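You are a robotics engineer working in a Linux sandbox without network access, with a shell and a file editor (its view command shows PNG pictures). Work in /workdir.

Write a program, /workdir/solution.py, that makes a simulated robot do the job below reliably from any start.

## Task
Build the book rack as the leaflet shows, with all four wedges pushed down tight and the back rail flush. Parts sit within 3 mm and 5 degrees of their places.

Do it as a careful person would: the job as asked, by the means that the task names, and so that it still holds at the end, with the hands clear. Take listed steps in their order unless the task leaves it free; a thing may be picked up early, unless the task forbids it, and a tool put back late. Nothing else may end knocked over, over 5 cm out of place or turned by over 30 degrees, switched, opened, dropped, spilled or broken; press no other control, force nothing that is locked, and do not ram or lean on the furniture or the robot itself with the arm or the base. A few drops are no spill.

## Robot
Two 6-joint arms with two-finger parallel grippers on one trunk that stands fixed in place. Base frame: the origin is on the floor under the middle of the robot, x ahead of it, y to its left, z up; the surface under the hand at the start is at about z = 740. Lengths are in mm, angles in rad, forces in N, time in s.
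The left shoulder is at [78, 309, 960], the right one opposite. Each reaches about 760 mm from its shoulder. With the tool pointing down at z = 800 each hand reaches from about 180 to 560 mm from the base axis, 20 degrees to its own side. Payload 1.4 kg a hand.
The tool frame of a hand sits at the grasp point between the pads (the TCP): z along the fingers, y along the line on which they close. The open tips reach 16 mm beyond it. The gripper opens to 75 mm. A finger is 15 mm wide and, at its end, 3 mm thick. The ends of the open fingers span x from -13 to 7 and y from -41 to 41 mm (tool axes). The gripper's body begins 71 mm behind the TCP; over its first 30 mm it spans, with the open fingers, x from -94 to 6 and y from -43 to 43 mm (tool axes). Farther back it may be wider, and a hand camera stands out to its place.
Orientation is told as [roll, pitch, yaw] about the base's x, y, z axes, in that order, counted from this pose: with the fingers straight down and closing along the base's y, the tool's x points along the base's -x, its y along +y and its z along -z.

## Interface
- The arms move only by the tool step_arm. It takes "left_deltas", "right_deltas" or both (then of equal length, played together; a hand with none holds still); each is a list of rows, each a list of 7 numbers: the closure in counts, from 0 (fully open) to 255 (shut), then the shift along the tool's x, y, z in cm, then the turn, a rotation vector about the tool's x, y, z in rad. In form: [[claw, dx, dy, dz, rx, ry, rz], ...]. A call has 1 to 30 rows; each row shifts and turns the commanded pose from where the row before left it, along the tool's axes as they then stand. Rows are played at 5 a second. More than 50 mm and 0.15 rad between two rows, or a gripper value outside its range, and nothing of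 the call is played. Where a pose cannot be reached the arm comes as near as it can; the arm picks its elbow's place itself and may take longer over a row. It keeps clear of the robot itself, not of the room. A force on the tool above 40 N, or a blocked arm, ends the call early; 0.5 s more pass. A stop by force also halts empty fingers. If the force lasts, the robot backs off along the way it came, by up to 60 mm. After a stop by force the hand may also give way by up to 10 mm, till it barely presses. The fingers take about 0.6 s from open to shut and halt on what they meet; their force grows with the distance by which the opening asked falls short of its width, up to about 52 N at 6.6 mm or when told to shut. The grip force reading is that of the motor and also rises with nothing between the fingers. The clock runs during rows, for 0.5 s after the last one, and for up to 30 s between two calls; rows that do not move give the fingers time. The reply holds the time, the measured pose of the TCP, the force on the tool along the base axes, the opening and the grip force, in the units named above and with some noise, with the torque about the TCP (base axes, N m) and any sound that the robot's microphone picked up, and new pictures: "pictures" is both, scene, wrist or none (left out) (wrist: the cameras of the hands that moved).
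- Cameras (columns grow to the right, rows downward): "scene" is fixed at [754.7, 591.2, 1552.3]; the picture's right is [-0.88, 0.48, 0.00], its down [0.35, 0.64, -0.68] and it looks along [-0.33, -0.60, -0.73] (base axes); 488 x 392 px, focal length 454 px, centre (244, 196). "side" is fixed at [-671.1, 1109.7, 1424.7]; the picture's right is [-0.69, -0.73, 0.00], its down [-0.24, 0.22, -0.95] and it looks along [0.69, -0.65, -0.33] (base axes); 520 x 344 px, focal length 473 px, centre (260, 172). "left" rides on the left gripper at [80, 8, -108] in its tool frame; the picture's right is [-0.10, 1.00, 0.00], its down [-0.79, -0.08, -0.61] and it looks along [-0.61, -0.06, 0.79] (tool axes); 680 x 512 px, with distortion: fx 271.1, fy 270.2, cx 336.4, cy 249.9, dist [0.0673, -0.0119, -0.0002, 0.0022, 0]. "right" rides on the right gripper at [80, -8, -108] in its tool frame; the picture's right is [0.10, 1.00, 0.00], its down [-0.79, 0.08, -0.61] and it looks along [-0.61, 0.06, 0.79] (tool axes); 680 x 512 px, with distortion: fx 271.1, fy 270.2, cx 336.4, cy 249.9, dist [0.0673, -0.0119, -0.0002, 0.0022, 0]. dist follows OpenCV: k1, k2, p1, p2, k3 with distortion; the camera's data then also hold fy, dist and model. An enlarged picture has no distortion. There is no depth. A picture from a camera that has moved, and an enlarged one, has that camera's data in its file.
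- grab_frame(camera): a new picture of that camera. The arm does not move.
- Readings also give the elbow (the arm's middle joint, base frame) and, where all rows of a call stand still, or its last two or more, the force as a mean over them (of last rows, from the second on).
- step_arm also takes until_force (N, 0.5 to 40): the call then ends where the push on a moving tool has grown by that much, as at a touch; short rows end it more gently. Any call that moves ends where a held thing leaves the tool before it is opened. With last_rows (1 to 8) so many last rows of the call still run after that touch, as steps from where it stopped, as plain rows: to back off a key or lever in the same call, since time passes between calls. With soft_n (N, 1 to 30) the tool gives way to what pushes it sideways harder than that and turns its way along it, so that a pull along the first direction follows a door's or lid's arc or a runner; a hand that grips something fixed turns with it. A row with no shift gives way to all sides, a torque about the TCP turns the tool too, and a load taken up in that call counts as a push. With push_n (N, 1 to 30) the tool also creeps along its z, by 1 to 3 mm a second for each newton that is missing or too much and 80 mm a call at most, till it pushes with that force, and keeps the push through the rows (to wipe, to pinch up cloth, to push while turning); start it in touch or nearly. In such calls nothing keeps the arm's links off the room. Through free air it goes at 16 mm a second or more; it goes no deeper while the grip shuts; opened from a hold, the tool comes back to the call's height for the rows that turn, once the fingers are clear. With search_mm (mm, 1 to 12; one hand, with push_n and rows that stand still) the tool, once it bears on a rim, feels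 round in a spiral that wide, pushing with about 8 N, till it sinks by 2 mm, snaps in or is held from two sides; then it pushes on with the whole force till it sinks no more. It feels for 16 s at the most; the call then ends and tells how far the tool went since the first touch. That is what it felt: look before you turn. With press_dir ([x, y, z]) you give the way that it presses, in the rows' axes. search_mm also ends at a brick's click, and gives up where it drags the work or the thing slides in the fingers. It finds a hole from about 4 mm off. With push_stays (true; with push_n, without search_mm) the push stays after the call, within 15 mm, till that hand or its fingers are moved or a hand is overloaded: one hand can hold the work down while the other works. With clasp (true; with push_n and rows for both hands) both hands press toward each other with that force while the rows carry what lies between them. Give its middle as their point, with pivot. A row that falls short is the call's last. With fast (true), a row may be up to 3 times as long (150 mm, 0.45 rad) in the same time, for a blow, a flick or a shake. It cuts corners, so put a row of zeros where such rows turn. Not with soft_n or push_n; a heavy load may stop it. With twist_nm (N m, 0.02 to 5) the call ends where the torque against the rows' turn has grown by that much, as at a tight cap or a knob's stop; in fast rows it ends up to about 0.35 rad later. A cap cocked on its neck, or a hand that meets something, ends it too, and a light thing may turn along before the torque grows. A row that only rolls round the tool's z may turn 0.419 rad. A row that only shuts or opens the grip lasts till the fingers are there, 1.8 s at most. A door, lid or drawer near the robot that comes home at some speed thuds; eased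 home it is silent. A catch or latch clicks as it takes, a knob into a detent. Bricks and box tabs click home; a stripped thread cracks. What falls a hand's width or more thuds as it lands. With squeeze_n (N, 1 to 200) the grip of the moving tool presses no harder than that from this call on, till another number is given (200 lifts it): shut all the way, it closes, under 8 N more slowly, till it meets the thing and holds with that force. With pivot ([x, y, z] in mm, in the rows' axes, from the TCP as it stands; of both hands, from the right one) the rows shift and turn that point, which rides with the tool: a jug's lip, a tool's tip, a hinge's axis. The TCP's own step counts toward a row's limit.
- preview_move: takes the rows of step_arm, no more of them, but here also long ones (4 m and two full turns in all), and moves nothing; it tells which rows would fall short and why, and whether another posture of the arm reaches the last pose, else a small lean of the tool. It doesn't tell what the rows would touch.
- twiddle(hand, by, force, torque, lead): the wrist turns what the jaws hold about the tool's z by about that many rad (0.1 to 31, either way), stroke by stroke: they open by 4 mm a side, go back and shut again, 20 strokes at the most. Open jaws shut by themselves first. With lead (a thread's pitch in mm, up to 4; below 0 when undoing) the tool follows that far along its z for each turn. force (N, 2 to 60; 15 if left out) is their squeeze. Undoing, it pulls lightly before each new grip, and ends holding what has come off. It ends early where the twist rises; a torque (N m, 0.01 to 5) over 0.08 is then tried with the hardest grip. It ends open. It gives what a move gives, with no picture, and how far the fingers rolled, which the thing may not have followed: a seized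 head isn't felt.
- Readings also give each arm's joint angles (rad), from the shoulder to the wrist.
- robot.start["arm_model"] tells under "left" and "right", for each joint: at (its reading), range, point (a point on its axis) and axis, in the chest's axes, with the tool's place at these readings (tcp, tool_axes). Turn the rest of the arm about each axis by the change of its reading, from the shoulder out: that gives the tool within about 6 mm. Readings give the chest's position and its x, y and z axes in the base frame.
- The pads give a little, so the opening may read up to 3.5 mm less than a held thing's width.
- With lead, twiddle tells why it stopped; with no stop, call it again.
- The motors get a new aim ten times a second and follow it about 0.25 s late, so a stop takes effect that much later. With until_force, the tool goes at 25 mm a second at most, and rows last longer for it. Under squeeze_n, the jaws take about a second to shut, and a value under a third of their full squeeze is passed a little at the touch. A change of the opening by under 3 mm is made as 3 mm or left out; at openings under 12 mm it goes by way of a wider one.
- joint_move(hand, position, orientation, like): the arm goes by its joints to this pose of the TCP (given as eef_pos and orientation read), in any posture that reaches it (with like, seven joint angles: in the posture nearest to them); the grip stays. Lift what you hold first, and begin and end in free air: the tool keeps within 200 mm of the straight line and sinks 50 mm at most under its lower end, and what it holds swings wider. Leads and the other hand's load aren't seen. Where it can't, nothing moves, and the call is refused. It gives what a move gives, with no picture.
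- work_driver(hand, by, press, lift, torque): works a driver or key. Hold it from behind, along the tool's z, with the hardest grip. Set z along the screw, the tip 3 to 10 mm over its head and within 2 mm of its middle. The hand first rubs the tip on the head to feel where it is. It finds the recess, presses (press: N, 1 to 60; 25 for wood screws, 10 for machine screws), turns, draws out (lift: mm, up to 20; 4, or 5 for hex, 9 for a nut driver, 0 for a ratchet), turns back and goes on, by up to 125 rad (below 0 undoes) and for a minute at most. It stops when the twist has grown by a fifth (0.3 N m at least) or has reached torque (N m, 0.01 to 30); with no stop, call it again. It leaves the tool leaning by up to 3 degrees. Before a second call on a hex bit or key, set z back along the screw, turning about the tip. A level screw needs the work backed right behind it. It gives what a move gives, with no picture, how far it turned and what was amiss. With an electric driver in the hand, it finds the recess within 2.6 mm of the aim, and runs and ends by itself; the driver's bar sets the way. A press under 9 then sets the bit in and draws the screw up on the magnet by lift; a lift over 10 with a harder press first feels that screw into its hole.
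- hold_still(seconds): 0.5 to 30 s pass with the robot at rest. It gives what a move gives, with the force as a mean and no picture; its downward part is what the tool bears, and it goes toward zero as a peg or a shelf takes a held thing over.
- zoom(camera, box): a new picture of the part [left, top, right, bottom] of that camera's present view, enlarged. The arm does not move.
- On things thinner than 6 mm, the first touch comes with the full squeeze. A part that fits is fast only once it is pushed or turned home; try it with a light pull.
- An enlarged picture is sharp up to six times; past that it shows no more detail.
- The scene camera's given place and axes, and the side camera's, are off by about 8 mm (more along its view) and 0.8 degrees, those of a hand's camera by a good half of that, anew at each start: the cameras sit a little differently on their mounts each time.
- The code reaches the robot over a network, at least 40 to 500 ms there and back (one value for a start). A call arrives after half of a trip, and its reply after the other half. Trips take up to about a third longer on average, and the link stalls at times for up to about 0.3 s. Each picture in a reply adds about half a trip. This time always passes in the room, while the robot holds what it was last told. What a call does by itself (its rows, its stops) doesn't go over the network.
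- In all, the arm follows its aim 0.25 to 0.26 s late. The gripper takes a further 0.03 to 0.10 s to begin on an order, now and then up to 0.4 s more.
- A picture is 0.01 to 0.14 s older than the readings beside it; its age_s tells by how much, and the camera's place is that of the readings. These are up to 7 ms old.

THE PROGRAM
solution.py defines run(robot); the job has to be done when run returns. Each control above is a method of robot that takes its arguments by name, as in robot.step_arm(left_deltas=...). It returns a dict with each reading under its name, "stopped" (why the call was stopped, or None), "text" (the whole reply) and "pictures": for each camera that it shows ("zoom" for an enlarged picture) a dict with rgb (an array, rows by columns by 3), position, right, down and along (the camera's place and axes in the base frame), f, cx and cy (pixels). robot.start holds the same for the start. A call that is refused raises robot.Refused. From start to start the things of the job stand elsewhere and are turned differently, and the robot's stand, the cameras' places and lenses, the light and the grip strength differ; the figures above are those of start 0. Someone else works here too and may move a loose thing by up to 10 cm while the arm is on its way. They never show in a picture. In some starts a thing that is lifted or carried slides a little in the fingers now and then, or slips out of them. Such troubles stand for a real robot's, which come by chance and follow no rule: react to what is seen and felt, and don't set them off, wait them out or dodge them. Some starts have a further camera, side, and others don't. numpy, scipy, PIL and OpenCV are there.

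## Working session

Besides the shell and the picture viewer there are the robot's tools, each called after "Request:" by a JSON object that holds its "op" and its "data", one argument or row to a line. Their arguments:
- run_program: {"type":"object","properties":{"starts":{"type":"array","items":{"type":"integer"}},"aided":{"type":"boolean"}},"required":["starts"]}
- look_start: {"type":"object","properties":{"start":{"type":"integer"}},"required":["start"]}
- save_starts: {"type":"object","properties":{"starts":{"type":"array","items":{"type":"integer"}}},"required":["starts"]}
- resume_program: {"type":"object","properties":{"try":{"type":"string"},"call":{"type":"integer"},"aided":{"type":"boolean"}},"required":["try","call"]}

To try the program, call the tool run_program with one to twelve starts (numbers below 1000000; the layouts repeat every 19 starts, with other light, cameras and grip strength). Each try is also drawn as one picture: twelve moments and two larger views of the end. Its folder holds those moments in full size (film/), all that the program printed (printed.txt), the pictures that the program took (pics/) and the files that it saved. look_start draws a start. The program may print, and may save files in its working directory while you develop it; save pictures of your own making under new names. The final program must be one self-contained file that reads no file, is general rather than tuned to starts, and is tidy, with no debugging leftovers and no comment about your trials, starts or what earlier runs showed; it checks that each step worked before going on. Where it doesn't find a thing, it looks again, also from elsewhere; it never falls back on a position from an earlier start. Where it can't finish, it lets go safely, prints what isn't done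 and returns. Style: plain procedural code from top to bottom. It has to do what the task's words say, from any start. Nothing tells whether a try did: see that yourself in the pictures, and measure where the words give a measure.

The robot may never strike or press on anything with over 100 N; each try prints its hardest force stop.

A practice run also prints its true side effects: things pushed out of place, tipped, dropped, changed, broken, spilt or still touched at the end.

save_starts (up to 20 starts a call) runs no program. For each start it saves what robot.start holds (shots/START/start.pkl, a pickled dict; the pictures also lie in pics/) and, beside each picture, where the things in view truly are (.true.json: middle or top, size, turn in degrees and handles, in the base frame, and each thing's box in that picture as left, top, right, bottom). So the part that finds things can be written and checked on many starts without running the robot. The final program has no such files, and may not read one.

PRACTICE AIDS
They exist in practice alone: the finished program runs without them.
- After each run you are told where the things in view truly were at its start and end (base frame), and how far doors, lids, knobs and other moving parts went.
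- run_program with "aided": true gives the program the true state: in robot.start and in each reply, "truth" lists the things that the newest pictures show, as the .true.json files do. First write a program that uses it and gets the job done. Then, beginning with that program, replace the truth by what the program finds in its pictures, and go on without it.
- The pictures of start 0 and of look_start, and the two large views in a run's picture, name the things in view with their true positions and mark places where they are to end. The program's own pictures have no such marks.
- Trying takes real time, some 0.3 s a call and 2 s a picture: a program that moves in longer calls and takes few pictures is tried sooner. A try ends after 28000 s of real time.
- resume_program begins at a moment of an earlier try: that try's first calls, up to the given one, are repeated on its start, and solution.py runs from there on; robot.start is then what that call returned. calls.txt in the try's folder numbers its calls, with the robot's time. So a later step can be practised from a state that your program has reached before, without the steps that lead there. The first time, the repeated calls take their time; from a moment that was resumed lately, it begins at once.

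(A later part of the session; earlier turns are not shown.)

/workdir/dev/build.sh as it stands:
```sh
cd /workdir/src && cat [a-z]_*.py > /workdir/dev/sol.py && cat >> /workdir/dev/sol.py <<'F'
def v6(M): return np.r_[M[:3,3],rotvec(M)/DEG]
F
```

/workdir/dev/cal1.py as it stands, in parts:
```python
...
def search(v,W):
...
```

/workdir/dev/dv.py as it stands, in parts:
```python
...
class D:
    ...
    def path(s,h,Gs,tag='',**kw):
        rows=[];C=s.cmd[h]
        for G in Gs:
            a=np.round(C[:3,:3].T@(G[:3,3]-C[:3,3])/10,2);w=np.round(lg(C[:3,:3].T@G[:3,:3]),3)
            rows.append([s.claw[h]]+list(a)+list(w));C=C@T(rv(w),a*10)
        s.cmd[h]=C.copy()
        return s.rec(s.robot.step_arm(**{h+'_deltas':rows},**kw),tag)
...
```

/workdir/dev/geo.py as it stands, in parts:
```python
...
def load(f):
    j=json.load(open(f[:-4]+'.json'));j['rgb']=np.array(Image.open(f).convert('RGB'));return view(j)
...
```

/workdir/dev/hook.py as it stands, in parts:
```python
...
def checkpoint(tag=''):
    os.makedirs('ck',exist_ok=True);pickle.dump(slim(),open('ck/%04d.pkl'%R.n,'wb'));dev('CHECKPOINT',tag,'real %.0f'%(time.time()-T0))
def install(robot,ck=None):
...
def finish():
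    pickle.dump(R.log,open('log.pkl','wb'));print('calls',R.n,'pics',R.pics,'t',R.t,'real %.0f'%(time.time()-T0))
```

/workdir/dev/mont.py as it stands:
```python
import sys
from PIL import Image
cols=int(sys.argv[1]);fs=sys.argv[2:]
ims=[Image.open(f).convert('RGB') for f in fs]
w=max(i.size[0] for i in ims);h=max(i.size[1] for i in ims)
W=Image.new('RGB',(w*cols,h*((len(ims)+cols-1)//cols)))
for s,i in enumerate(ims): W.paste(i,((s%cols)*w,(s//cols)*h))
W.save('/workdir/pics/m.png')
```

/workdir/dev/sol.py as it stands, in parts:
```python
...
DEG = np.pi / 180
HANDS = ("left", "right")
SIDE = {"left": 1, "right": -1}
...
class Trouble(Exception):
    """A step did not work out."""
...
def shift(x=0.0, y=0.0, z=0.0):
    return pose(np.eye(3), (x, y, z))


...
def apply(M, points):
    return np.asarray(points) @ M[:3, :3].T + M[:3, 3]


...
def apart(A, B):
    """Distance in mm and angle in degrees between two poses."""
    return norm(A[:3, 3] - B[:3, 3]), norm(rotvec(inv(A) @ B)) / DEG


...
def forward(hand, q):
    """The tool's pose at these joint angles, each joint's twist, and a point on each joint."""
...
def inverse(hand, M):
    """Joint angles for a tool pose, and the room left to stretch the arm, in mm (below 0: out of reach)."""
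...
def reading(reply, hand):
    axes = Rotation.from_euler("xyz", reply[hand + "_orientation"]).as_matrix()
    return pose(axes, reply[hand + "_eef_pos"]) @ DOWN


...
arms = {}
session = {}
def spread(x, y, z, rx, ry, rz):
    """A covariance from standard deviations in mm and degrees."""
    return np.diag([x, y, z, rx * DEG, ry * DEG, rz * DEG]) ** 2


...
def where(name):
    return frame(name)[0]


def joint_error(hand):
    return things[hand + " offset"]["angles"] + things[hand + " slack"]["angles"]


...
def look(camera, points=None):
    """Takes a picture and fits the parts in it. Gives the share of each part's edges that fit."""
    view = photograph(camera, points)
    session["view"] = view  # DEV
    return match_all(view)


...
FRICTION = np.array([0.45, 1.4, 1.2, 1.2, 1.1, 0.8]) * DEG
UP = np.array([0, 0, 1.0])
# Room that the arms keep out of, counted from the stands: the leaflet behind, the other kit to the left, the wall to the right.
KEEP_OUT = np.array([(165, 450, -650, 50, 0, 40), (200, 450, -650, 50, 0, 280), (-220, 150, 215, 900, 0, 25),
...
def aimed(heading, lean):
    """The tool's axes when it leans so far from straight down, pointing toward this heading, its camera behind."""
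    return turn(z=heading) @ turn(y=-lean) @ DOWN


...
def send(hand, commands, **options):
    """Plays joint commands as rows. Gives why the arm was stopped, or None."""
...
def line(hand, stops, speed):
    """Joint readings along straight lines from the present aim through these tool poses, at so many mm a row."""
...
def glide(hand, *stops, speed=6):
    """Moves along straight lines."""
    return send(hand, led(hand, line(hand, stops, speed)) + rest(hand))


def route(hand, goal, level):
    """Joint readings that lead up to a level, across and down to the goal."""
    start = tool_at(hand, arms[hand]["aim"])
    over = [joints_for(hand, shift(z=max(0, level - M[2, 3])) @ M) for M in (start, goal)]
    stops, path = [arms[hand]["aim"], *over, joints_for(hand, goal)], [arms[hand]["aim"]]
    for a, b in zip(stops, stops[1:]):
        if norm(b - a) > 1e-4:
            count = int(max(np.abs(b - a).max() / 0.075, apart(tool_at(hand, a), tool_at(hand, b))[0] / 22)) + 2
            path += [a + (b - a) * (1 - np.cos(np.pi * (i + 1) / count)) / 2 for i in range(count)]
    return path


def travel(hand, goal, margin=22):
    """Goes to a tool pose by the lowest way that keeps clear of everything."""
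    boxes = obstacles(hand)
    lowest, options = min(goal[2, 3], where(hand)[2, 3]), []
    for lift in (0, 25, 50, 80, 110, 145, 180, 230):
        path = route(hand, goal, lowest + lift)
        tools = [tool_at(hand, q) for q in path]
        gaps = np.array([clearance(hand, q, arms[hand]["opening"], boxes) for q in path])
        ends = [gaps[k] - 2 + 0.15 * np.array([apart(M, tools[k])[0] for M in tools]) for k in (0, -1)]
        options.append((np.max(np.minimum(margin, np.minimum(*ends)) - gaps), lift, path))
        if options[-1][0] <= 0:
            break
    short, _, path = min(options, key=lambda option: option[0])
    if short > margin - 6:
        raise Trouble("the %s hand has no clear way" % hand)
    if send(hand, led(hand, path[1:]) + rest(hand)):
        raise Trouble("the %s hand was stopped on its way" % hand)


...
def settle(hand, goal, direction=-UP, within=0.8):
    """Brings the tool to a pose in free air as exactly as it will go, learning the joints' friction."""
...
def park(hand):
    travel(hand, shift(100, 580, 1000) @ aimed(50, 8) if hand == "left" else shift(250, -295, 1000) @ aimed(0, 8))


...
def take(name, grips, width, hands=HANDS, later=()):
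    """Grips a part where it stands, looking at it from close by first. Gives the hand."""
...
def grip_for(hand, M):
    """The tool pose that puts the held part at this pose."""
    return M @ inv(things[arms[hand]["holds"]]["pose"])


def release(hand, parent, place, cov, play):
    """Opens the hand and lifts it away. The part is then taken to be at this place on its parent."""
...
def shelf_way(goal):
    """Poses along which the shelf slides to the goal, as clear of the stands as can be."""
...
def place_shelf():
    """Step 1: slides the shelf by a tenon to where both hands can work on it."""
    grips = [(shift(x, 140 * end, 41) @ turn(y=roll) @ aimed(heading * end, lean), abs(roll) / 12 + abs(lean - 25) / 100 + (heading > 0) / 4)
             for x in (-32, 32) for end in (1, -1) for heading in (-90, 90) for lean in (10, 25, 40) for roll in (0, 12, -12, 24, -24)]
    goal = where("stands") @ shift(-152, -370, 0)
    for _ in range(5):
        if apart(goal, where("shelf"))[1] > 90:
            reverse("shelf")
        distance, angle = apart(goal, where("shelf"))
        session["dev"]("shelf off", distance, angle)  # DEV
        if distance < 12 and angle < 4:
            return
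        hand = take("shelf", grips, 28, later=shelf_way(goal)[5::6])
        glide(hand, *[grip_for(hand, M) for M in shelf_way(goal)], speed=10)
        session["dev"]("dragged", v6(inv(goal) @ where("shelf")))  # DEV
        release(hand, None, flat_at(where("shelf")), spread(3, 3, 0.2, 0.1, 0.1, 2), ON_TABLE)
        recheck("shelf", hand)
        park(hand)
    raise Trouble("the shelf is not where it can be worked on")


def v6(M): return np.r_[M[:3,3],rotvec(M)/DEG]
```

```bash
cd /workdir; cat runs/014_start3/dev.txt; cat > dev/kp.py <<'E'
import sys,pickle;sys.path.insert(0,'/workdir/dev')
import sol,dbg
from sol import *
L=pickle.load(open(sys.argv[1]+'/log.pkl','rb'))
X=[];Y=[]
for n,k,kw,r,st in L:
    if k!='hold_still': continue
    for h in HANDS:
        q=inverse(h,reading(r,h))[0];qc=inverse(h,st[h]['c'])[0]
        M,tw,_=forward(h,q)
        F=np.array(r[h+'_ft_force']);T=np.array(r[h+'_ft_torque'])+np.cross(M[:3,3]/1000,F)
        tau=tw[:3].T@F/1000+tw[3:].T@T
        if M[2,3]<800: X.append(qc-q);Y.append(tau);print(n,h,(qc-q)/DEG,tau)
X=np.array(X);Y=np.array(Y)
for j in range(6):
    p=np.polyfit(X[:,j],Y[:,j],1);print(j,p,np.std(Y[:,j]-np.polyval(p,X[:,j])))
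E
python3 dev/kp.py runs/014_start3
```

```text
72 193 left 10 None [ 0.23  1.12 12.2  -0.1   0.23  0.08] [-4.9  0.7  0.8] [-0.02  0.02 -0.03]
74 196 left 2 None [ 0.02  1.03  3.92 -0.1   0.12 -0.04] [-6.5  1.1 -0.6] [ 0.    0.01 -0.01]
76 199 left -4 None [ 0.64  1.04  1.72 -0.1   0.   -0.04] [-5.3  0.   2. ] [-0.07 -0.09 -0.03]
78 201 left -8 None [ 0.64  1.04  1.52 -0.1   0.   -0.04] [-6.2  0.7  4.4] [-0.04 -0.09  0.01]
80 204 left -12 None [ 0.74  1.14  1.32 -0.1   0.   -0.04] [0.2 0.  5.2] [ 0.01  0.02 -0.02]
82 206 left -16 None [ 0.65  1.24  1.12 -0.1  -0.06  0.08] [ 3.3 -0.6  5.6] [0.   0.05 0.03]
84 209 left -20 None [ 0.65  0.88  0.93  0.02 -0.06  0.09] [3.5 1.  7.2] [ 0.    0.09 -0.06]
86 212 left -26 None [ 0.85  1.17  0.83  0.01 -0.06 -0.03] [-1.4 -0.3  9.1] [-0.01  0.    0.  ]
88 214 left -32 None [ 0.74  0.97  0.43  0.02 -0.   -0.03] [-6.6  0.6 11.4] [ 0.01 -0.04 -0.05]
90 217 left -20 None [ 0.74  1.07  1.13  0.02 -0.   -0.03] [-5.8  0.8  6.9] [-0.04 -0.01 -0.06]
92 220 left -10 None [ 0.76  1.17  1.73  0.01 -0.06 -0.03] [-0.8  0.7  3.4] [-0.05  0.1   0.02]
94 223 left 0 None [ 0.56  1.07  2.23  0.01 -0.06 -0.03] [ 1.6 -0.2  0.4] [0.03 0.09 0.01]
96 227 left 30 None [-2.87  0.93 20.1   0.02  0.69 -0.03] [-6.1 -0.3 -1.7] [-0.02 -0.09 -0.02]
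103 250 left 10 None [-9.32 12.77 25.38  2.69  3.17  2.1 ] [-4.5  1.1  8.1] [ 0.86 -0.22  0.45]
105 253 left 2 None [-9.56 14.49 22.73  3.2   3.29  2.16] [-7.9  0.8 10.7] [ 1.15 -0.42  0.6 ]
107 256 left -4 None [-9.   16.56 19.75  3.88  3.38  2.72] [-10.7   0.3  11.3] [ 1.34 -0.58  0.67]
109 258 left -8 None [-10.43  18.42  16.79   4.55   3.74   2.59] [-10.8  -0.8  13.5] [ 1.49 -0.57  0.66]
111 261 left -12 None [-10.14  19.6   15.26   4.88   3.86   2.76] [-11.8   0.   14.8] [ 1.58 -0.57  0.71]
113 264 left -16 None [-9.78 21.89 12.98  5.65  4.25  3.11] [-10.7  -0.6  15.3] [ 1.79 -0.72  0.82]
115 266 left -20 None [-9.66 21.99 12.68  5.64  4.25  3.22] [-8.9  1.4 17.3] [ 1.92 -0.66  0.83]
117 269 left -26 None [-9.01 25.98  9.07  6.83  4.94  4.05] [-10.1   1.3  19.4] [ 2.1  -0.78  0.95]
119 272 left -32 None [-8.75 29.12  6.68  7.81  5.39  4.53] [-8.9  0.5 20.6] [ 2.3  -0.77  1.01]
121 274 left -20 None [-9.74 27.61  8.12  7.38  4.73  3.72] [-9.4  0.6 16.3] [ 1.84 -0.64  0.81]
123 277 left -10 None [-10.05  25.29  10.61   6.5    4.85   3.67] [-4.2  0.6 13.8] [ 1.68 -0.53  0.74]
125 280 left 0 None [-10.22  20.64  14.76   5.08   4.73   3.39] [0.3 2.2 9.7] [ 1.31 -0.27  0.66]
127 284 left 30 None [-10.87  10.4   24.25   1.65   4.14   2.44] [ 3.3  2.8 -0.5] [ 0.15 -0.12  0.35]
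133 305 right 10 None [ 2.38  1.3  17.16  0.38 -0.54 -0.09] [-2.  -1.1  0. ] [0.   0.02 0.03]
135 307 right 2 None [ 2.6   1.46  8.81  0.49 -0.77 -0.15] [-3.7 -3.   1.5] [ 0.03 -0.06 -0.01]
137 310 right -4 None [ 1.43  1.3   3.05  0.33 -0.49 -0.12] [-1.6 -1.5  2.6] [ 0.11 -0.06  0.01]
139 313 right -8 None [ 1.43  1.2   2.85  0.33 -0.49 -0.12] [-2.1 -1.5  2.7] [ 0.05 -0.06  0.03]
141 315 right -12 None [ 1.53  1.09  2.55  0.33 -0.49 -0.12] [-3.3 -1.2  4.1] [ 0.07 -0.02 -0.01]
143 318 right -16 None [ 1.52  1.11  2.65  0.33 -0.49 -0.01] [-2.9 -2.7  5.6] [0.07 0.07 0.  ]
145 321 right -20 None [ 1.82  0.66  2.14  0.23 -0.43 -0.18] [-7.9 -4.6  6.7] [ 0.15 -0.05 -0.05]
147 323 right -26 None [ 1.92  0.57  1.85  0.23 -0.49 -0.07] [-9.8 -6.   9.5] [ 0.08 -0.02 -0.03]
149 326 right -32 None [ 2.07  0.63  1.51 -0.03 -0.27  0.08] [-4.2 -2.8 11.7] [ 0.04  0.11 -0.03]
151 329 right -20 None [ 1.67  0.64  2.21 -0.03 -0.27  0.08] [-4.5 -3.1  7. ] [ 0.11  0.05 -0.03]
153 332 right -10 None [ 1.59  1.16  3.03 -0.03 -0.38  0.19] [2.6 1.4 3.6] [-0.03  0.16 -0.01]
155 334 right 0 None [ 1.59  1.16  3.53 -0.03 -0.38  0.19] [3.2 1.8 0. ] [0.04 0.   0.05]
157 338 right 30 None [-3.13 -1.94 18.79 -0.79  0.9   0.2 ] [ 2.  -0.6 -1.6] [ 0.02 -0.03  0.01]
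72 left [ 0.15  0.03  0.51 -0.8  -0.02  0.08] [-0.08  0.61  1.38  1.24  0.02 -0.06]
74 left [ 0.14  0.24  0.04 -0.42 -0.02  0.19] [-0.22  1.61  2.23  1.6   0.09 -0.06]
76 left [ 0.14  0.57  0.29 -0.9  -0.03  0.18] [ 0.27  0.07  1.15  1.23 -0.15 -0.02]
78 left [ 0.14  0.97  0.41 -1.41 -0.03  0.18] [-0.06 -0.83  0.93  1.52 -0.03 -0.01]
80 left [ 0.15  1.34  0.59 -1.96 -0.03  0.2 ] [ 0.01 -2.4  -1.18  0.08 -0.02 -0.02]
82 left [ 0.17  1.85  0.47 -2.3  -0.05  0.1 ] [ 0.11 -3.19 -2.25 -0.65 -0.09  0.06]
84 left [ 0.09  2.23  0.63 -2.85 -0.17  0.02] [-0.57 -3.9  -2.58 -0.59  0.16 -0.1 ]
86 left [ 0.12  2.86  0.8  -3.64 -0.15  0.17] [ 0.21 -3.88 -1.56  0.52 -0.13  0.02]
88 left [ 0.09  3.45  0.97 -4.46 -0.15  0.14] [ 0.07 -3.9  -0.43  1.81 -0.05 -0.07]
90 left [ 0.11  2.14  0.85 -3.03 -0.15  0.16] [-0.06 -1.98  0.34  1.55 -0.03 -0.08]
92 left [ 0.12  1.22  0.46 -1.66 -0.15  0.17] [-0.32 -1.29 -0.38  0.37  0.03 -0.  ]
94 left [ 0.09  0.31 -0.03 -0.27 -0.16  0.14] [ 0.01 -0.42 -0.51 -0.29  0.01  0.02]
96 left [ 0.08 -0.7  -0.94  0.92 -0.1   0.12] [ 0.44  1.8   2.14  1.34 -0.14 -0.01]
103 left [ 0.65  2.44  0.17 -4.14 -2.99 -2.17] [-0.83 -2.86 -0.47  0.86  0.51  0.44]
105 left [ 0.67  3.16  0.32 -5.04 -3.51 -2.26] [-0.78 -3.52 -0.03  1.47  0.64  0.6 ]
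107 left [ 0.68  3.75  0.2  -5.08 -4.14 -3.01] [-0.59 -3.4   0.67  1.96  0.77  0.69]
109 left [ 0.66  3.95  0.28 -5.7  -4.84 -2.96] [-0.12 -4.23  0.34  2.07  0.63  0.72]
111 left [ 0.68  4.24  0.43 -6.09 -5.17 -3.17] [-0.51 -4.59  0.39  2.3   0.79  0.82]
113 left [ 0.65  4.36  0.87 -6.66 -5.94 -3.71] [-0.4  -5.15 -0.23  1.92  0.86  0.8 ]
115 left [ 0.68  4.88  0.83 -7.07 -5.93 -3.82] [-1.31 -6.32 -1.29  1.53  1.15  0.76]
117 left [ 0.71  5.02  1.49 -7.83 -7.11 -4.91] [-1.41 -7.08 -1.4   1.74  1.26  0.89]
119 left [ 0.72  5.46  1.82 -8.6  -8.08 -5.57] [-1.16 -7.8  -2.03  1.51  1.28  0.93]
121 left [ 0.71  4.37  1.11 -6.78 -7.66 -4.54] [-0.98 -5.74 -0.82  1.7   1.1   0.82]
123 left [ 0.76  3.15  1.29 -6.02 -6.81 -4.37] [-0.95 -5.61 -2.03  0.56  0.94  0.57]
125 left [ 0.72  2.21  1.19 -5.2  -5.4  -3.96] [-1.63 -4.52 -2.55 -0.32  0.96  0.42]
127 left [ 0.74 -0.58  0.15 -2.01 -2.02 -2.41] [-1.66 -0.59 -1.26 -0.97  0.49  0.05]
133 right [ 0.1   0.54 -0.04 -0.27  0.18 -0.06] [ 0.04  0.45  0.73  0.55 -0.02 -0.07]
135 right [ 0.08  0.69 -0.52  0.29  0.13 -0.11] [-0.46  0.05  0.98  0.92  0.19 -0.1 ]
137 right [ 0.04  0.73 -0.42 -0.17  0.13 -0.13] [-0.28 -1.08 -0.21  0.21  0.08 -0.02]
139 right [ 0.05  1.15 -0.35 -0.66  0.13 -0.12] [-0.13 -1.02 -0.07  0.33  0.08 -0.07]
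141 right [ 0.07  1.55 -0.24 -1.16  0.14 -0.1 ] [ 0.31 -1.57 -0.2   0.45 -0.04 -0.  ]
143 right [ 0.07  2.05 -0.26 -1.63  0.2   0.01] [-0.52 -2.22 -0.44  0.53  0.19 -0.08]
145 right [ 0.1   2.32  0.09 -2.37  0.08 -0.1 ] [-0.13 -1.88  0.78  1.53  0.11 -0.07]
147 right [ 0.12  3.09 -0.09 -2.87  0.12  0.04] [-0.28 -2.86  0.75  1.94  0.26 -0.18]
149 right [ 0.09  3.44  0.68 -4.28  0.07  0.2 ] [-0.25 -5.24 -1.88  0.43  0.24 -0.07]
151 right [ 0.07  2.14  0.55 -2.85  0.06  0.18] [-0.31 -2.69 -0.4   0.77  0.14 -0.05]
153 right [ 0.01  1.11  0.31 -1.47  0.03  0.25] [-0.04 -2.4  -1.9  -0.79  0.02  0.05]
155 right [-0.01  0.07  0.08 -0.19  0.03  0.24] [ 0.05 -0.77 -1.2  -0.88 -0.06  0.05]
157 right [ 0.02 -1.36 -0.15 -0.02  0.07  0.26] [-0.83  0.56  0.02 -0.26  0.21 -0.03]
0 [-78.28   0.01] 0.3507251236642261
1 [-73.96   0.1 ] 0.8672072945620167
2 [-72.18   0.11] 0.9847945869427842
3 [-9.89  0.3 ] 0.8070497258931489
4 [-8.69  0.05] 0.12149313186106674
5 [-10.37  -0.01] 0.12326406169477729
```

```bash
cd /workdir; cat > solution.py <<'E'
import sys
sys.path.insert(0,'/workdir/dev')
import sol,hook
from sol import *
def run(robot):
    R=hook.install(robot,'/workdir/runs/013_start3/ck/0067.pkl')
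    try:
        hand='right'
        spot=where('stands')@shift(-150,-500,150)@aimed(0,25)
        travel(hand,spot)
        q0=arms[hand]['q'].copy()
        w=np.array([1,1,-1,1,1,1])
        c=q0+w*FRICTION*0.8
        for i in range(24):
            c=c+w*0.08*DEG
            send(hand,[c]);hook.dev('up',i,(arms[hand]['q']-q0)/DEG*w,(c-arms[hand]['q'])/DEG*w)
        # dithered steps
        for amp in (0.5,0.8,1.0):
          for i in range(6):
            c=q0+w*(i*0.15+1.5)*DEG
            send(hand,[c+w*FRICTION*a*amp for a in (1.3,-1.2,1.1,-1,.9,-.8,.6,-.4,0)]);hook.dev('dith',amp,i,(arms[hand]['q']-q0)/DEG*w,(c-arms[hand]['q'])/DEG*w)
        # pulses
        for amp in (1.0,1.2,1.4,1.6):
          for sg in (1,1,1,-1,-1,-1):
            q=arms[hand]['q'].copy()
            send(hand,[q+sg*w*FRICTION*amp,q]);hook.dev('pulse',amp,sg,(arms[hand]['q']-q)/DEG*w*sg)
    except Trouble as e: print(e)
    finally: hook.finish()
E
```

```text
(no output)
```

Request:
{"op": "resume_program", "data": {
  "try": "013_start3",
  "call": 67
}}

```text
start 3: the program ran to its end; ended at 273 s after 67 calls; force stops 0; side effects: none; picture: runs/015_start3/film.png
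truly, at the start (base frame, mm): maple shelf middle [521.0, 83.0, 759.0], turned 96.0 degrees; walnut end board middle [565.0, 405.0, 806.0], turned -90.0 degrees; walnut end board middle [565.0, -165.0, 806.0], turned -90.0 degrees; cherry wedge middle [390.0, 410.0, 782.0], turned -90.0 degrees; cherry wedge middle [390.0, 360.0, 782.0], turned -90.0 degrees; cherry wedge middle [390.0, 310.0, 782.0], turned -90.0 degrees; cherry wedge middle [390.0, 260.0, 782.0], turned -90.0 degrees; cherry divider middle [565.0, -235.0, 793.0], turned -90.0 degrees; notched back rail middle [378.0, -49.0, 754.0], turned 73.0 degrees
truly, at the end (base frame, mm): maple shelf middle [417.0, 34.0, 759.0], turned 91.0 degrees; walnut end board middle [565.0, 405.0, 806.0], turned -90.0 degrees; walnut end board middle [565.0, -165.0, 806.0], turned -90.0 degrees; cherry wedge middle [390.0, 410.0, 782.0], turned -90.0 degrees; cherry wedge middle [390.0, 360.0, 782.0], turned -90.0 degrees; cherry wedge middle [390.0, 310.0, 782.0], turned -90.0 degrees; cherry wedge middle [390.0, 260.0, 782.0], turned -90.0 degrees; cherry divider middle [565.0, -235.0, 793.0], turned -90.0 degrees; notched back rail middle [468.0, -331.0, 754.0], turned 0.0 degrees; cherry cap middle [420.0, 640.0, 749.0], turned -90.0 degrees; notched strip middle [420.0, 750.0, 748.0], turned -90.0 degrees; book rack leaflet middle [767.0, 155.0, 873.0], turned -98.0 degrees; cherry cap middle [475.0, 640.0, 749.0], turned -90.0 degrees
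calls 134 pics 0 t 272.7 real 75
```

```bash
cd /workdir; cat runs/015_start3/dev.txt
```

```text
69 185 up 0 [0.15 0.03 0.01 0.08 0.06 0.1 ] [0.29 1.17 1.03 0.96 0.9  0.62]
70 186 up 1 [0.18 0.04 0.02 0.09 0.07 0.13] [0.34 1.24 1.1  1.03 0.97 0.67]
71 186 up 2 [0.19 0.07 0.06 0.1  0.07 0.14] [0.41 1.29 1.14 1.1  1.05 0.74]
72 187 up 3 [0.22 0.04 0.04 0.06 0.11 0.16] [0.46 1.4  1.24 1.22 1.09 0.8 ]
73 188 up 4 [0.23 0.09 0.11 0.05 0.07 0.06] [0.53 1.43 1.25 1.31 1.21 0.98]
74 189 up 5 [0.36 0.2  0.21 0.18 0.2  0.21] [0.48 1.4  1.23 1.26 1.16 0.91]
75 190 up 6 [0.49 0.16 0.12 0.05 0.17 0.31] [0.43 1.52 1.4  1.47 1.27 0.89]
76 191 up 7 [0.52 0.17 0.13 0.06 0.18 0.34] [0.48 1.59 1.47 1.54 1.34 0.94]
77 192 up 8 [0.53 0.19 0.18 0.09 0.18 0.34] [0.55 1.65 1.5  1.59 1.42 1.02]
78 192 up 9 [0.71 0.53 0.31 0.63 0.33 0.92] [0.45 1.39 1.45 1.13 1.35 0.52]
79 193 up 10 [0.74 0.55 0.37 0.69 0.38 1.06] [0.5  1.45 1.47 1.15 1.38 0.46]
80 194 up 11 [0.74 0.58 0.43 0.73 0.38 1.07] [0.58 1.5  1.49 1.19 1.46 0.53]
81 195 up 12 [0.94 0.74 0.72 0.95 0.78 1.06] [0.46 1.42 1.28 1.05 1.14 0.62]
82 196 up 13 [1.11 0.8  0.85 1.09 0.92 1.18] [0.37 1.44 1.23 0.99 1.08 0.58]
83 196 up 14 [1.13 0.81 0.89 1.13 0.95 1.25] [0.43 1.51 1.27 1.03 1.13 0.59]
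84 197 up 15 [1.16 0.75 0.77 0.99 1.01 1.27] [0.48 1.65 1.47 1.25 1.15 0.65]
85 198 up 16 [1.17 0.78 0.81 1.   1.02 1.27] [0.55 1.7  1.51 1.32 1.22 0.73]
86 199 up 17 [1.27 0.91 0.93 1.11 1.   1.39] [0.53 1.65 1.47 1.29 1.32 0.69]
87 200 up 18 [1.25 1.13 0.88 1.   0.94 1.35] [0.63 1.51 1.6  1.48 1.46 0.81]
88 201 up 19 [1.42 1.3  1.31 1.3  1.34 1.41] [0.54 1.42 1.25 1.26 1.14 0.83]
89 201 up 20 [1.45 1.32 1.3  1.27 1.35 1.44] [0.59 1.48 1.34 1.37 1.21 0.88]
90 202 up 21 [1.47 1.37 1.37 1.3  1.38 1.51] [0.65 1.51 1.35 1.42 1.26 0.89]
91 203 up 22 [1.48 1.37 1.4  1.33 1.38 1.53] [0.72 1.59 1.4  1.47 1.34 0.95]
92 204 up 23 [1.74 1.56 1.65 1.87 1.37 1.71] [0.54 1.48 1.23 1.01 1.43 0.85]
93 206 dith 0.5 0 [1.45 1.64 1.78 2.   1.29 1.67] [ 0.05 -0.14 -0.28 -0.5   0.21 -0.17]
94 209 dith 0.5 1 [1.63 1.64 1.75 1.96 1.27 1.62] [ 0.02  0.01 -0.1  -0.31  0.38  0.03]
95 211 dith 0.5 2 [1.69 1.65 1.72 1.93 1.29 1.67] [ 0.11  0.15  0.08 -0.13  0.51  0.13]
96 214 dith 0.5 3 [1.71 1.65 1.71 1.94 1.3  1.69] [0.24 0.3  0.24 0.01 0.65 0.26]
97 216 dith 0.5 4 [1.74 1.66 1.77 1.97 1.27 1.61] [0.36 0.44 0.33 0.13 0.83 0.49]
98 219 dith 0.5 5 [1.91 1.66 1.81 2.02 1.31 1.72] [0.34 0.59 0.44 0.23 0.94 0.53]
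99 221 dith 0.8 0 [1.64 1.55 1.64 1.85 1.33 1.6 ] [-0.14 -0.05 -0.14 -0.35  0.17 -0.1 ]
100 224 dith 0.8 1 [1.8  1.69 1.78 2.01 1.39 1.68] [-0.15 -0.04 -0.13 -0.36  0.26 -0.03]
101 226 dith 0.8 2 [1.85 1.62 1.63 1.83 1.45 1.66] [-0.05  0.18  0.17 -0.03  0.35  0.14]
102 228 dith 0.8 3 [1.88 1.71 1.75 1.98 1.4  1.7 ] [ 0.07  0.24  0.2  -0.03  0.55  0.25]
103 231 dith 0.8 4 [1.87 1.68 1.72 1.94 1.57 1.75] [0.23 0.42 0.38 0.16 0.53 0.35]
104 233 dith 0.8 5 [1.98 1.73 1.8  1.96 1.57 1.74] [0.27 0.52 0.45 0.29 0.68 0.51]
105 236 dith 1.0 0 [1.67 1.73 1.73 1.87 1.54 1.66] [-0.17 -0.23 -0.23 -0.37 -0.04 -0.16]
106 238 dith 1.0 1 [1.74 1.63 1.26 1.5  1.54 1.51] [-0.09  0.02  0.39  0.15  0.11  0.14]
107 241 dith 1.0 2 [1.84 1.62 1.28 1.55 1.57 1.62] [-0.04  0.18  0.52  0.25  0.23  0.18]
108 243 dith 1.0 3 [1.95 1.66 1.4  1.66 1.61 1.71] [0.   0.29 0.55 0.29 0.34 0.24]
109 246 dith 1.0 4 [2.03 1.69 1.47 1.69 1.83 1.9 ] [0.07 0.41 0.63 0.41 0.27 0.2 ]
110 248 dith 1.0 5 [2.08 1.68 1.5  1.67 1.94 2.04] [0.17 0.57 0.75 0.58 0.31 0.21]
111 249 pulse 1.0 1 [0.07 0.09 0.08 0.01 0.02 0.07]
112 250 pulse 1.0 1 [-0.01 -0.01 -0.02 -0.01 -0.   -0.01]
113 251 pulse 1.0 1 [ 0.  0. -0.  0.  0.  0.]
114 252 pulse 1.0 -1 [ 0.02  0.02  0.14 -0.03 -0.04 -0.01]
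115 253 pulse 1.0 -1 [ 0.03 -0.08  0.05 -0.13  0.02 -0.03]
116 254 pulse 1.0 -1 [-0.01  0.07  0.2   0.14  0.02  0.05]
117 255 pulse 1.2 1 [-0.07  0.04  0.06  0.09 -0.1  -0.1 ]
118 256 pulse 1.2 1 [-0.01  0.02  0.02  0.01 -0.   -0.01]
119 257 pulse 1.2 1 [ 0.   -0.02 -0.    0.04  0.04  0.11]
120 258 pulse 1.2 -1 [-0.04  0.04  0.22  0.11  0.    0.06]
121 259 pulse 1.2 -1 [-0.   -0.02  0.13 -0.01 -0.04 -0.04]
122 260 pulse 1.2 -1 [-0.01  0.02  0.23  0.11  0.07  0.02]
123 261 pulse 1.4 1 [-0.01  0.06  0.06  0.06  0.1   0.  ]
124 262 pulse 1.4 1 [0.01 0.01 0.02 0.01 0.   0.01]
125 263 pulse 1.4 1 [ 0.  0. -0.  0.  0.  0.]
126 264 pulse 1.4 -1 [0.06 0.03 0.72 0.41 0.08 0.21]
127 266 pulse 1.4 -1 [-0.05 -0.01  0.48  0.32 -0.07  0.19]
128 266 pulse 1.4 -1 [0.01 0.   0.03 0.03 0.   0.01]
129 268 pulse 1.6 1 [-0.    0.18  0.06  0.01  0.12  0.03]
130 269 pulse 1.6 1 [0.01 0.01 0.02 0.01 0.   0.01]
131 270 pulse 1.6 1 [-0.09 -0.01 -0.01  0.    0.01  0.02]
132 271 pulse 1.6 -1 [ 0.02 -0.01  0.48  0.23 -0.03  0.28]
133 272 pulse 1.6 -1 [-0.    0.05  0.94  0.45  0.01  0.29]
134 273 pulse 1.6 -1 [-0.06 -0.01  0.6   0.39 -0.04  0.06]
```

```bash
cd /workdir; cat > dev/ed.py <<'E'
def sub(f,a,b,n=1):
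    f='/workdir/src/'+f
    s=open(f).read();assert a in s,(f,a);assert n==0 or s.count(a)==n,(f,a,s.count(a));open(f,'w').write(s.replace(a,b))
def fn(f,name,new):
    """replace top-level function"""
    import re
    f='/workdir/src/'+f
    s=open(f).read();m=re.search(r'^def %s\(.*?(?=^\S|\Z)'%name,s[:],re.S|re.M)
    i=s.index('def %s('%name);i=re.search(r'^def %s\('%name,s,re.M).start();m=re.search(r'\n\n\n(?=\S)|\n*\Z',s[i:]);j=i+m.start()
    open(f,'w').write(s[:i]+new.strip('\n')+s[j:] if new.strip() else s[:i]+s[j:].lstrip('\n'))
def add(f,new):
    f='/workdir/src/'+f
    s=open(f).read().rstrip('\n');open(f,'w').write(s+'\n\n\n'+new.strip('\n')+'\n\n\n')
E
cat > /tmp/e.py <<'E'
import sys;sys.path.insert(0,'/workdir/dev')
from ed import *
sub('e_motion.py','''UP = np.array([0, 0, 1.0])
''','''STIFFNESS = np.array([80, 80, 80, 10, 10, 10]) * 1000.0
WEIGHT = {"left board": 1.2, "right board": 1.2, "divider": 0.6, "rail": 0.6}
UP = np.array([0, 0, 1.0])
''')
fn('e_motion.py','led','''
def give(hand, q, force, point):
    """By how much the soft joints must be commanded past these angles to push with this force at this point of the tool."""
    tool, twists, _ = forward(hand, q + joint_error(hand))
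    return np.r_[force, np.cross(apply(tool, point), force)] @ twists / STIFFNESS


def led(hand, path, force=np.zeros(3), point=np.zeros(3)):
    """The commands that take the arm along these joint readings, pushing with a force, or with one for each of them.

    Each joint is led by as much as friction holds it back."""
    arm, commands = arms[hand], []
    for q, push in zip(path, np.broadcast_to(force, (len(path), 3))):
        arm["way"], arm["aim"] = np.clip(arm["way"] + (q - arm["aim"]) / 0.001, -1, 1), q
        lead = arm["lead"].mean(0) + arm["way"] * np.diff(arm["lead"], axis=0)[0] / 2
        commands.append(q + lead + give(hand, q, push, point) + give(hand, q, UP * WEIGHT.get(arm["holds"], 0), (0, 0, 15)))
    return commands
''')
sub('e_motion.py','''    if short > margin - 6:
''','''    if short > margin - 6 or gaps[-1] < 0:
''')
sub('e_motion.py','''def route(''','''def tow(hand, *stops, speed=6):
    """Moves along straight lines against friction: where the arm falls short, it aims farther."""
    path, extra = line(hand, stops, speed), np.zeros(6)
    send(hand, led(hand, path))
    for _ in range(4):
        distance, angle = apart(where(hand), stops[-1])
        if distance < 3 and angle < 1:
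            break
        short = path[-1] - arms[hand]["q"]
        extra += short + np.clip(short / 0.003, -1, 1) * FRICTION * 0.1
        send(hand, [led(hand, path[-1:])[0] + extra] * 2)


def route(''')
sub('h_steps.py','''        glide(hand, *[grip_for(hand, M) for M in shelf_way(goal)], speed=10)''','''        tow(hand, *[grip_for(hand, M) for M in shelf_way(goal)], speed=10)''')
add('h_steps.py','''
def on_shelf(name):
    return inv(where("shelf")) @ where(name)


def held_to(hand, place):
    """The tool pose that puts the held part at this place on the shelf."""
    return grip_for(hand, where("shelf") @ place)


def fit_board(hand):
    """Step 2: slides an end board over the tenons, up to the shoulder."""
    name, s = hand + " board", SIDE[hand]
    grips = [(shift(-3, 0, 75) @ aimed(0, lean), abs(lean - 25) / 50) for lean in (10, 18, 25, 32, 40)]
    take(name, grips, 15, [hand], [where("shelf") @ shift(y=s * y) for y in (117, 175)])
    glide(hand, shift(z=30) @ where(hand))
    look(hand)
    travel(hand, held_to(hand, shift(0, s * 175, 20)))
    for _ in range(6):
        look(hand)
        settle(hand, held_to(hand, shift(0, s * 169, 4)), within=1.3)
        look(hand)
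        session["dev"]("hover", v6(on_shelf(name)))  # DEV
        glide(hand, held_to(hand, shift(0, s * 167, -1)), held_to(hand, shift(0, s * 148, -1)), speed=2.5)
        session["dev"]("in?", v6(on_shelf(name)))  # DEV
        look(hand)
        session["dev"]("in", v6(on_shelf(name)))  # DEV
        if s * on_shelf(name)[1, 3] < 158:
            break
        glide(hand, held_to(hand, shift(0, s * 172, 6)))
    else:
        raise Trouble("the %s does not go onto the tenons" % name)
    for _ in range(3):
        tow(hand, held_to(hand, shift(0, s * 113, 0)), speed=4)
        session["dev"]("home?", v6(on_shelf(name)))  # DEV
        look(hand)
        session["dev"]("home", v6(on_shelf(name)))  # DEV
        if s * on_shelf(name)[1, 3] < 118.7:
            break
    release(hand, "shelf", shift(y=s * 118), spread(0.7, 1, 0.2, 0.5, 0.2, 0.7), spread(0.3, 1, 0.1, 1, 0.1, 1))
    look(hand)
    session["dev"]("left", v6(on_shelf(name)))  # DEV
    park(hand)
''')
E
python3 /tmp/e.py; sh dev/build.sh
cat > solution.py <<'E'
import sys
sys.path.insert(0,'/workdir/dev')
import sol,hook
from sol import *
def run(robot):
    R=hook.install(robot,'/workdir/runs/013_start3/ck/0067.pkl')
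    try:
        for h in HANDS: sol.fit_board(h);hook.checkpoint(h)
    except Trouble as e: print(e)
    finally: hook.finish()
E
```

```text
(no output)
```

Request:
{"op": "resume_program", "data": {
  "try": "013_start3",
  "call": 67
}}

```text
start 3: the program ran to its end; ended at 310 s after 55 calls; force stops 0; side effects: rack end a is still touched; picture: runs/016_start3/film.png
truly, at the start (base frame, mm): maple shelf middle [521.0, 83.0, 759.0], turned 96.0 degrees; walnut end board middle [565.0, 405.0, 806.0], turned -90.0 degrees; walnut end board middle [565.0, -165.0, 806.0], turned -90.0 degrees; cherry wedge middle [390.0, 410.0, 782.0], turned -90.0 degrees; cherry wedge middle [390.0, 360.0, 782.0], turned -90.0 degrees; cherry wedge middle [390.0, 310.0, 782.0], turned -90.0 degrees; cherry wedge middle [390.0, 260.0, 782.0], turned -90.0 degrees; cherry divider middle [565.0, -235.0, 793.0], turned -90.0 degrees; notched back rail middle [378.0, -49.0, 754.0], turned 73.0 degrees
truly, at the end (base frame, mm): maple shelf middle [418.0, 27.0, 759.0], turned 91.0 degrees; walnut end board middle [422.0, 193.0, 800.0], turned -89.0 degrees; walnut end board middle [565.0, -165.0, 806.0], turned -90.0 degrees; cherry wedge middle [390.0, 410.0, 782.0], turned -90.0 degrees; cherry wedge middle [390.0, 360.0, 782.0], turned -90.0 degrees; cherry wedge middle [390.0, 310.0, 782.0], turned -90.0 degrees; cherry wedge middle [390.0, 260.0, 782.0], turned -90.0 degrees; cherry divider middle [565.0, -235.0, 793.0], turned -90.0 degrees; notched back rail middle [468.0, -331.0, 754.0], turned 0.0 degrees; book rack leaflet middle [767.0, 155.0, 873.0], turned -98.0 degrees
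the left board does not go onto the tenons
calls 122 pics 21 t 310.3 real 172
```

```bash
cd /workdir; cut -c1-180 runs/016_start3/dev.txt
```

```text
67 0 grip left board 0.0 left
70 188 see left camera leftboard:176/8/0.80/44/11 stands:57/1/0.12/0/1
71 193 settle left [-0.   -0.32  0.54 -0.32  0.19 -0.08] [0.98 0.17]
72 193 see left camera leftboard:191/8/0.72/20/1 stands:60/2/1.00/0/2
73 196 grasp error [-0.72 -0.75 -1.93 -0.02  0.1  -0.  ]
74 197 closed 14.5 [-0.81 -0.44 -1.89 -0.08  0.1   0.1 ]
77 200 see left camera leftboard:204/6/0.73/1/1 stands:55/4/1.00/0/1
80 212 see left camera shelf:308/14/0.89/3/1 stands:273/1/0.97/0/8 leftboard:206/5/0.72/5/1 wedge2:72/4/0.54/3/2 wedge1:65/4/0.48/2/1 wedge3:29/4/0.68/17/1 rightboard:40/2/0.84/9/2
81 217 settle left [ 0.02 -0.08 -0.26  0.19  0.13  0.11] [1.91 0.22]
82 220 settle left [ 0.09 -0.14  0.13 -0.25  0.21  0.21] [0.75 0.35]
83 220 see left camera shelf:306/13/0.86/0/0 stands:281/1/0.98/0/3 leftboard:205/5/0.68/12/1 wedge2:85/4/0.51/6/0 wedge1:73/4/0.67/6/1 rightboard:45/2/0.87/3/1
83 220 hover [ -1.46 169.21   3.42  -0.07   0.25  -0.16]
84 224 in? [  1.   161.25   2.41   2.32  -0.14   0.35]
85 224 see left camera shelf:296/14/0.88/5/1 leftboard:208/5/0.67/8/1 stands:258/1/0.98/0/5 wedge1:77/4/0.62/6/0 wedge2:71/4/0.55/28/2 rightboard:41/2/0.80/2/1
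85 224 in [  1.02 163.43   2.69   2.45  -0.15   0.42]
87 227 see left camera shelf:307/13/0.87/6/1 stands:285/1/0.97/0/3 leftboard:207/5/0.68/5/1 wedge2:83/4/0.57/2/1 wedge1:73/4/0.67/4/0 rightboard:46/2/0.80/2/0
88 232 settle left [-0.06 -0.05 -0.04  0.11 -0.02 -0.06] [0.32 0.04]
89 232 see left camera shelf:307/13/0.87/4/1 stands:271/0/0.98/0/2 leftboard:208/5/0.68/7/1 wedge2:82/4/0.57/1/1 wedge1:75/4/0.65/1/0 rightboard:38/2/0.79/2/1
89 232 hover [  0.45 170.04   4.09  -0.16  -0.04   0.28]
90 237 in? [  0.17 161.8    2.78   2.58   0.06   0.02]
91 237 see left camera shelf:296/14/0.90/5/1 leftboard:209/5/0.67/5/1 stands:256/0/0.97/0/5 wedge1:77/4/0.62/4/0 wedge2:69/4/0.58/2/0 rightboard:45/2/0.80/1/0
91 237 in [  0.51 163.77   2.79   2.8    0.02   0.09]
93 240 see left camera shelf:304/12/0.84/2/2 stands:285/1/0.98/0/7 leftboard:208/5/0.65/42/1 wedge2:82/4/0.57/1/0 wedge1:73/4/0.64/4/0 rightboard:45/2/0.89/4/0
94 245 settle left [ 0.07 -0.04  0.12 -0.28  0.02  0.03] [0.68 0.21]
95 245 see left camera shelf:307/14/0.83/3/0 stands:272/0/0.97/0/2 leftboard:211/6/0.64/6/1 wedge2:81/4/0.59/1/1 wedge1:75/4/0.67/0/0 rightboard:32/2/0.78/4/0
95 245 hover [ -0.97 170.34   4.45  -0.03   0.47   0.28]
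96 250 in? [  0.01 162.77   3.95   2.66  -0.12  -0.04]
97 250 see left camera shelf:297/14/0.87/15/2 leftboard:211/6/0.57/22/4 stands:250/0/0.94/0/3 wedge1:77/4/0.64/5/1 wedge2:70/4/0.54/4/0 rightboard:38/2/0.82/7/0
97 250 in [ -1.47 165.     5.93   2.53   2.3    0.05]
99 253 see left camera shelf:301/14/0.90/4/1 leftboard:202/6/0.69/9/3 stands:252/0/0.90/0/11 wedge2:75/4/0.55/3/0 wedge1:78/4/0.68/17/0 rightboard:51/2/0.78/5/0
100 257 settle left [ 0.12  0.61  0.42 -0.47  0.43  0.28] [5.68 0.63]
101 260 settle left [ 0.04  0.54 -0.06  0.83  0.05 -0.15] [6.02 1.34]
102 263 settle left [-0.13  0.28  0.32 -0.17 -0.05 -0.11] [3.9  0.45]
103 263 see left camera shelf:297/15/0.88/1/0 leftboard:197/5/0.71/178/1 stands:237/1/0.97/0/4 wedge1:84/4/0.62/5/0 wedge2:78/4/0.62/0/0 rightboard:39/2/0.79/3/0
103 263 hover [  0.51 167.75   7.35  -0.63   1.41   0.04]
104 268 in? [  6.58 165.04   4.02   3.48  -0.94   0.39]
105 268 see left camera shelf:291/16/0.87/13/2 leftboard:196/5/0.85/1704/7 stands:220/1/0.84/0/2 wedge1:88/4/0.68/7/1 wedge2:68/5/0.56/5/0 rightboard:27/2/0.93/5/0
105 268 in [  7.22 166.79   8.2    3.13  -3.43   0.36]
107 272 see left camera shelf:284/17/0.89/4/2 leftboard:196/6/0.82/3/1 stands:234/1/0.83/0/7 wedge1:87/5/0.63/2/0 wedge2:66/5/0.56/7/0 rightboard:39/2/0.82/1/0
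108 277 settle left [-0.19  0.64 -0.12  1.26 -0.33 -0.22] [7.86 1.82]
109 279 settle left [ 0.08  0.24  0.48  1.03  0.01 -0.01] [9.54 1.73]
110 282 settle left [-0.19  0.43  0.33  0.82 -0.08  0.06] [8.64 1.58]
111 282 see left camera shelf:283/17/0.83/3/1 leftboard:200/6/0.87/6/1 stands:224/0/0.88/0/5 wedge1:89/5/0.66/0/0 wedge2:64/5/0.59/3/0 rightboard:39/2/0.81/4/0
111 282 hover [  7.96 164.93   9.7   -0.56  -1.64  -0.23]
112 288 in? [ 15.86 160.02   8.33   2.63  -2.58   0.57]
113 288 see left camera shelf:253/18/0.89/60/5 leftboard:201/6/0.83/10/3 stands:185/2/0.97/0/7 wedge1:96/5/0.70/18/1 wedge2:41/5/0.71/0/0 rightboard:14/2/1.00/1/0
113 288 in [ 16.75 166.02   8.96   2.84  -2.69   0.54]
115 291 see left camera shelf:287/18/0.87/5/2 leftboard:199/6/0.85/2/0 stands:229/1/0.97/0/2 wedge1:88/5/0.70/1/1 wedge2:61/5/0.62/4/0 rightboard:30/2/0.77/3/1
116 296 settle left [-0.12  0.64  0.61 -0.23  0.21  0.01] [8.12 1.02]
117 299 settle left [-0.16  0.64 -0.04  0.46  0.22  0.12] [5.51 1.08]
118 302 settle left [-0.12  0.54  0.18 -0.12  0.18 -0.03] [4.64 0.63]
119 302 see left camera shelf:291/16/0.88/4/1 leftboard:198/6/0.85/5/1 stands:233/1/0.97/0/4 wedge1:85/4/0.69/1/0 wedge2:63/5/0.52/1/0 rightboard:38/2/0.79/3/0
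119 302 hover [  2.2  165.42   8.52  -0.58  -0.59  -0.19]
120 307 in? [ 11.59 161.21   8.35   2.94  -1.23  -0.12]
121 307 see left camera shelf:270/18/0.85/21/5 leftboard:200/6/0.83/9/1 stands:192/2/0.97/0/3 wedge1:93/5/0.67/3/0 wedge2:39/5/0.74/2/0 rightboard:24/2/0.96/7/1
121 307 in [ 13.13 165.37   8.71   3.21  -1.39  -0.02]
```

```bash
cd /workdir; R=runs/016_start3/ov; python3 dev/mont.py 2 $R/0072.jpg $R/0083.jpg $R/0085.jpg $R/0105.jpg
```

```text
(no output)
```

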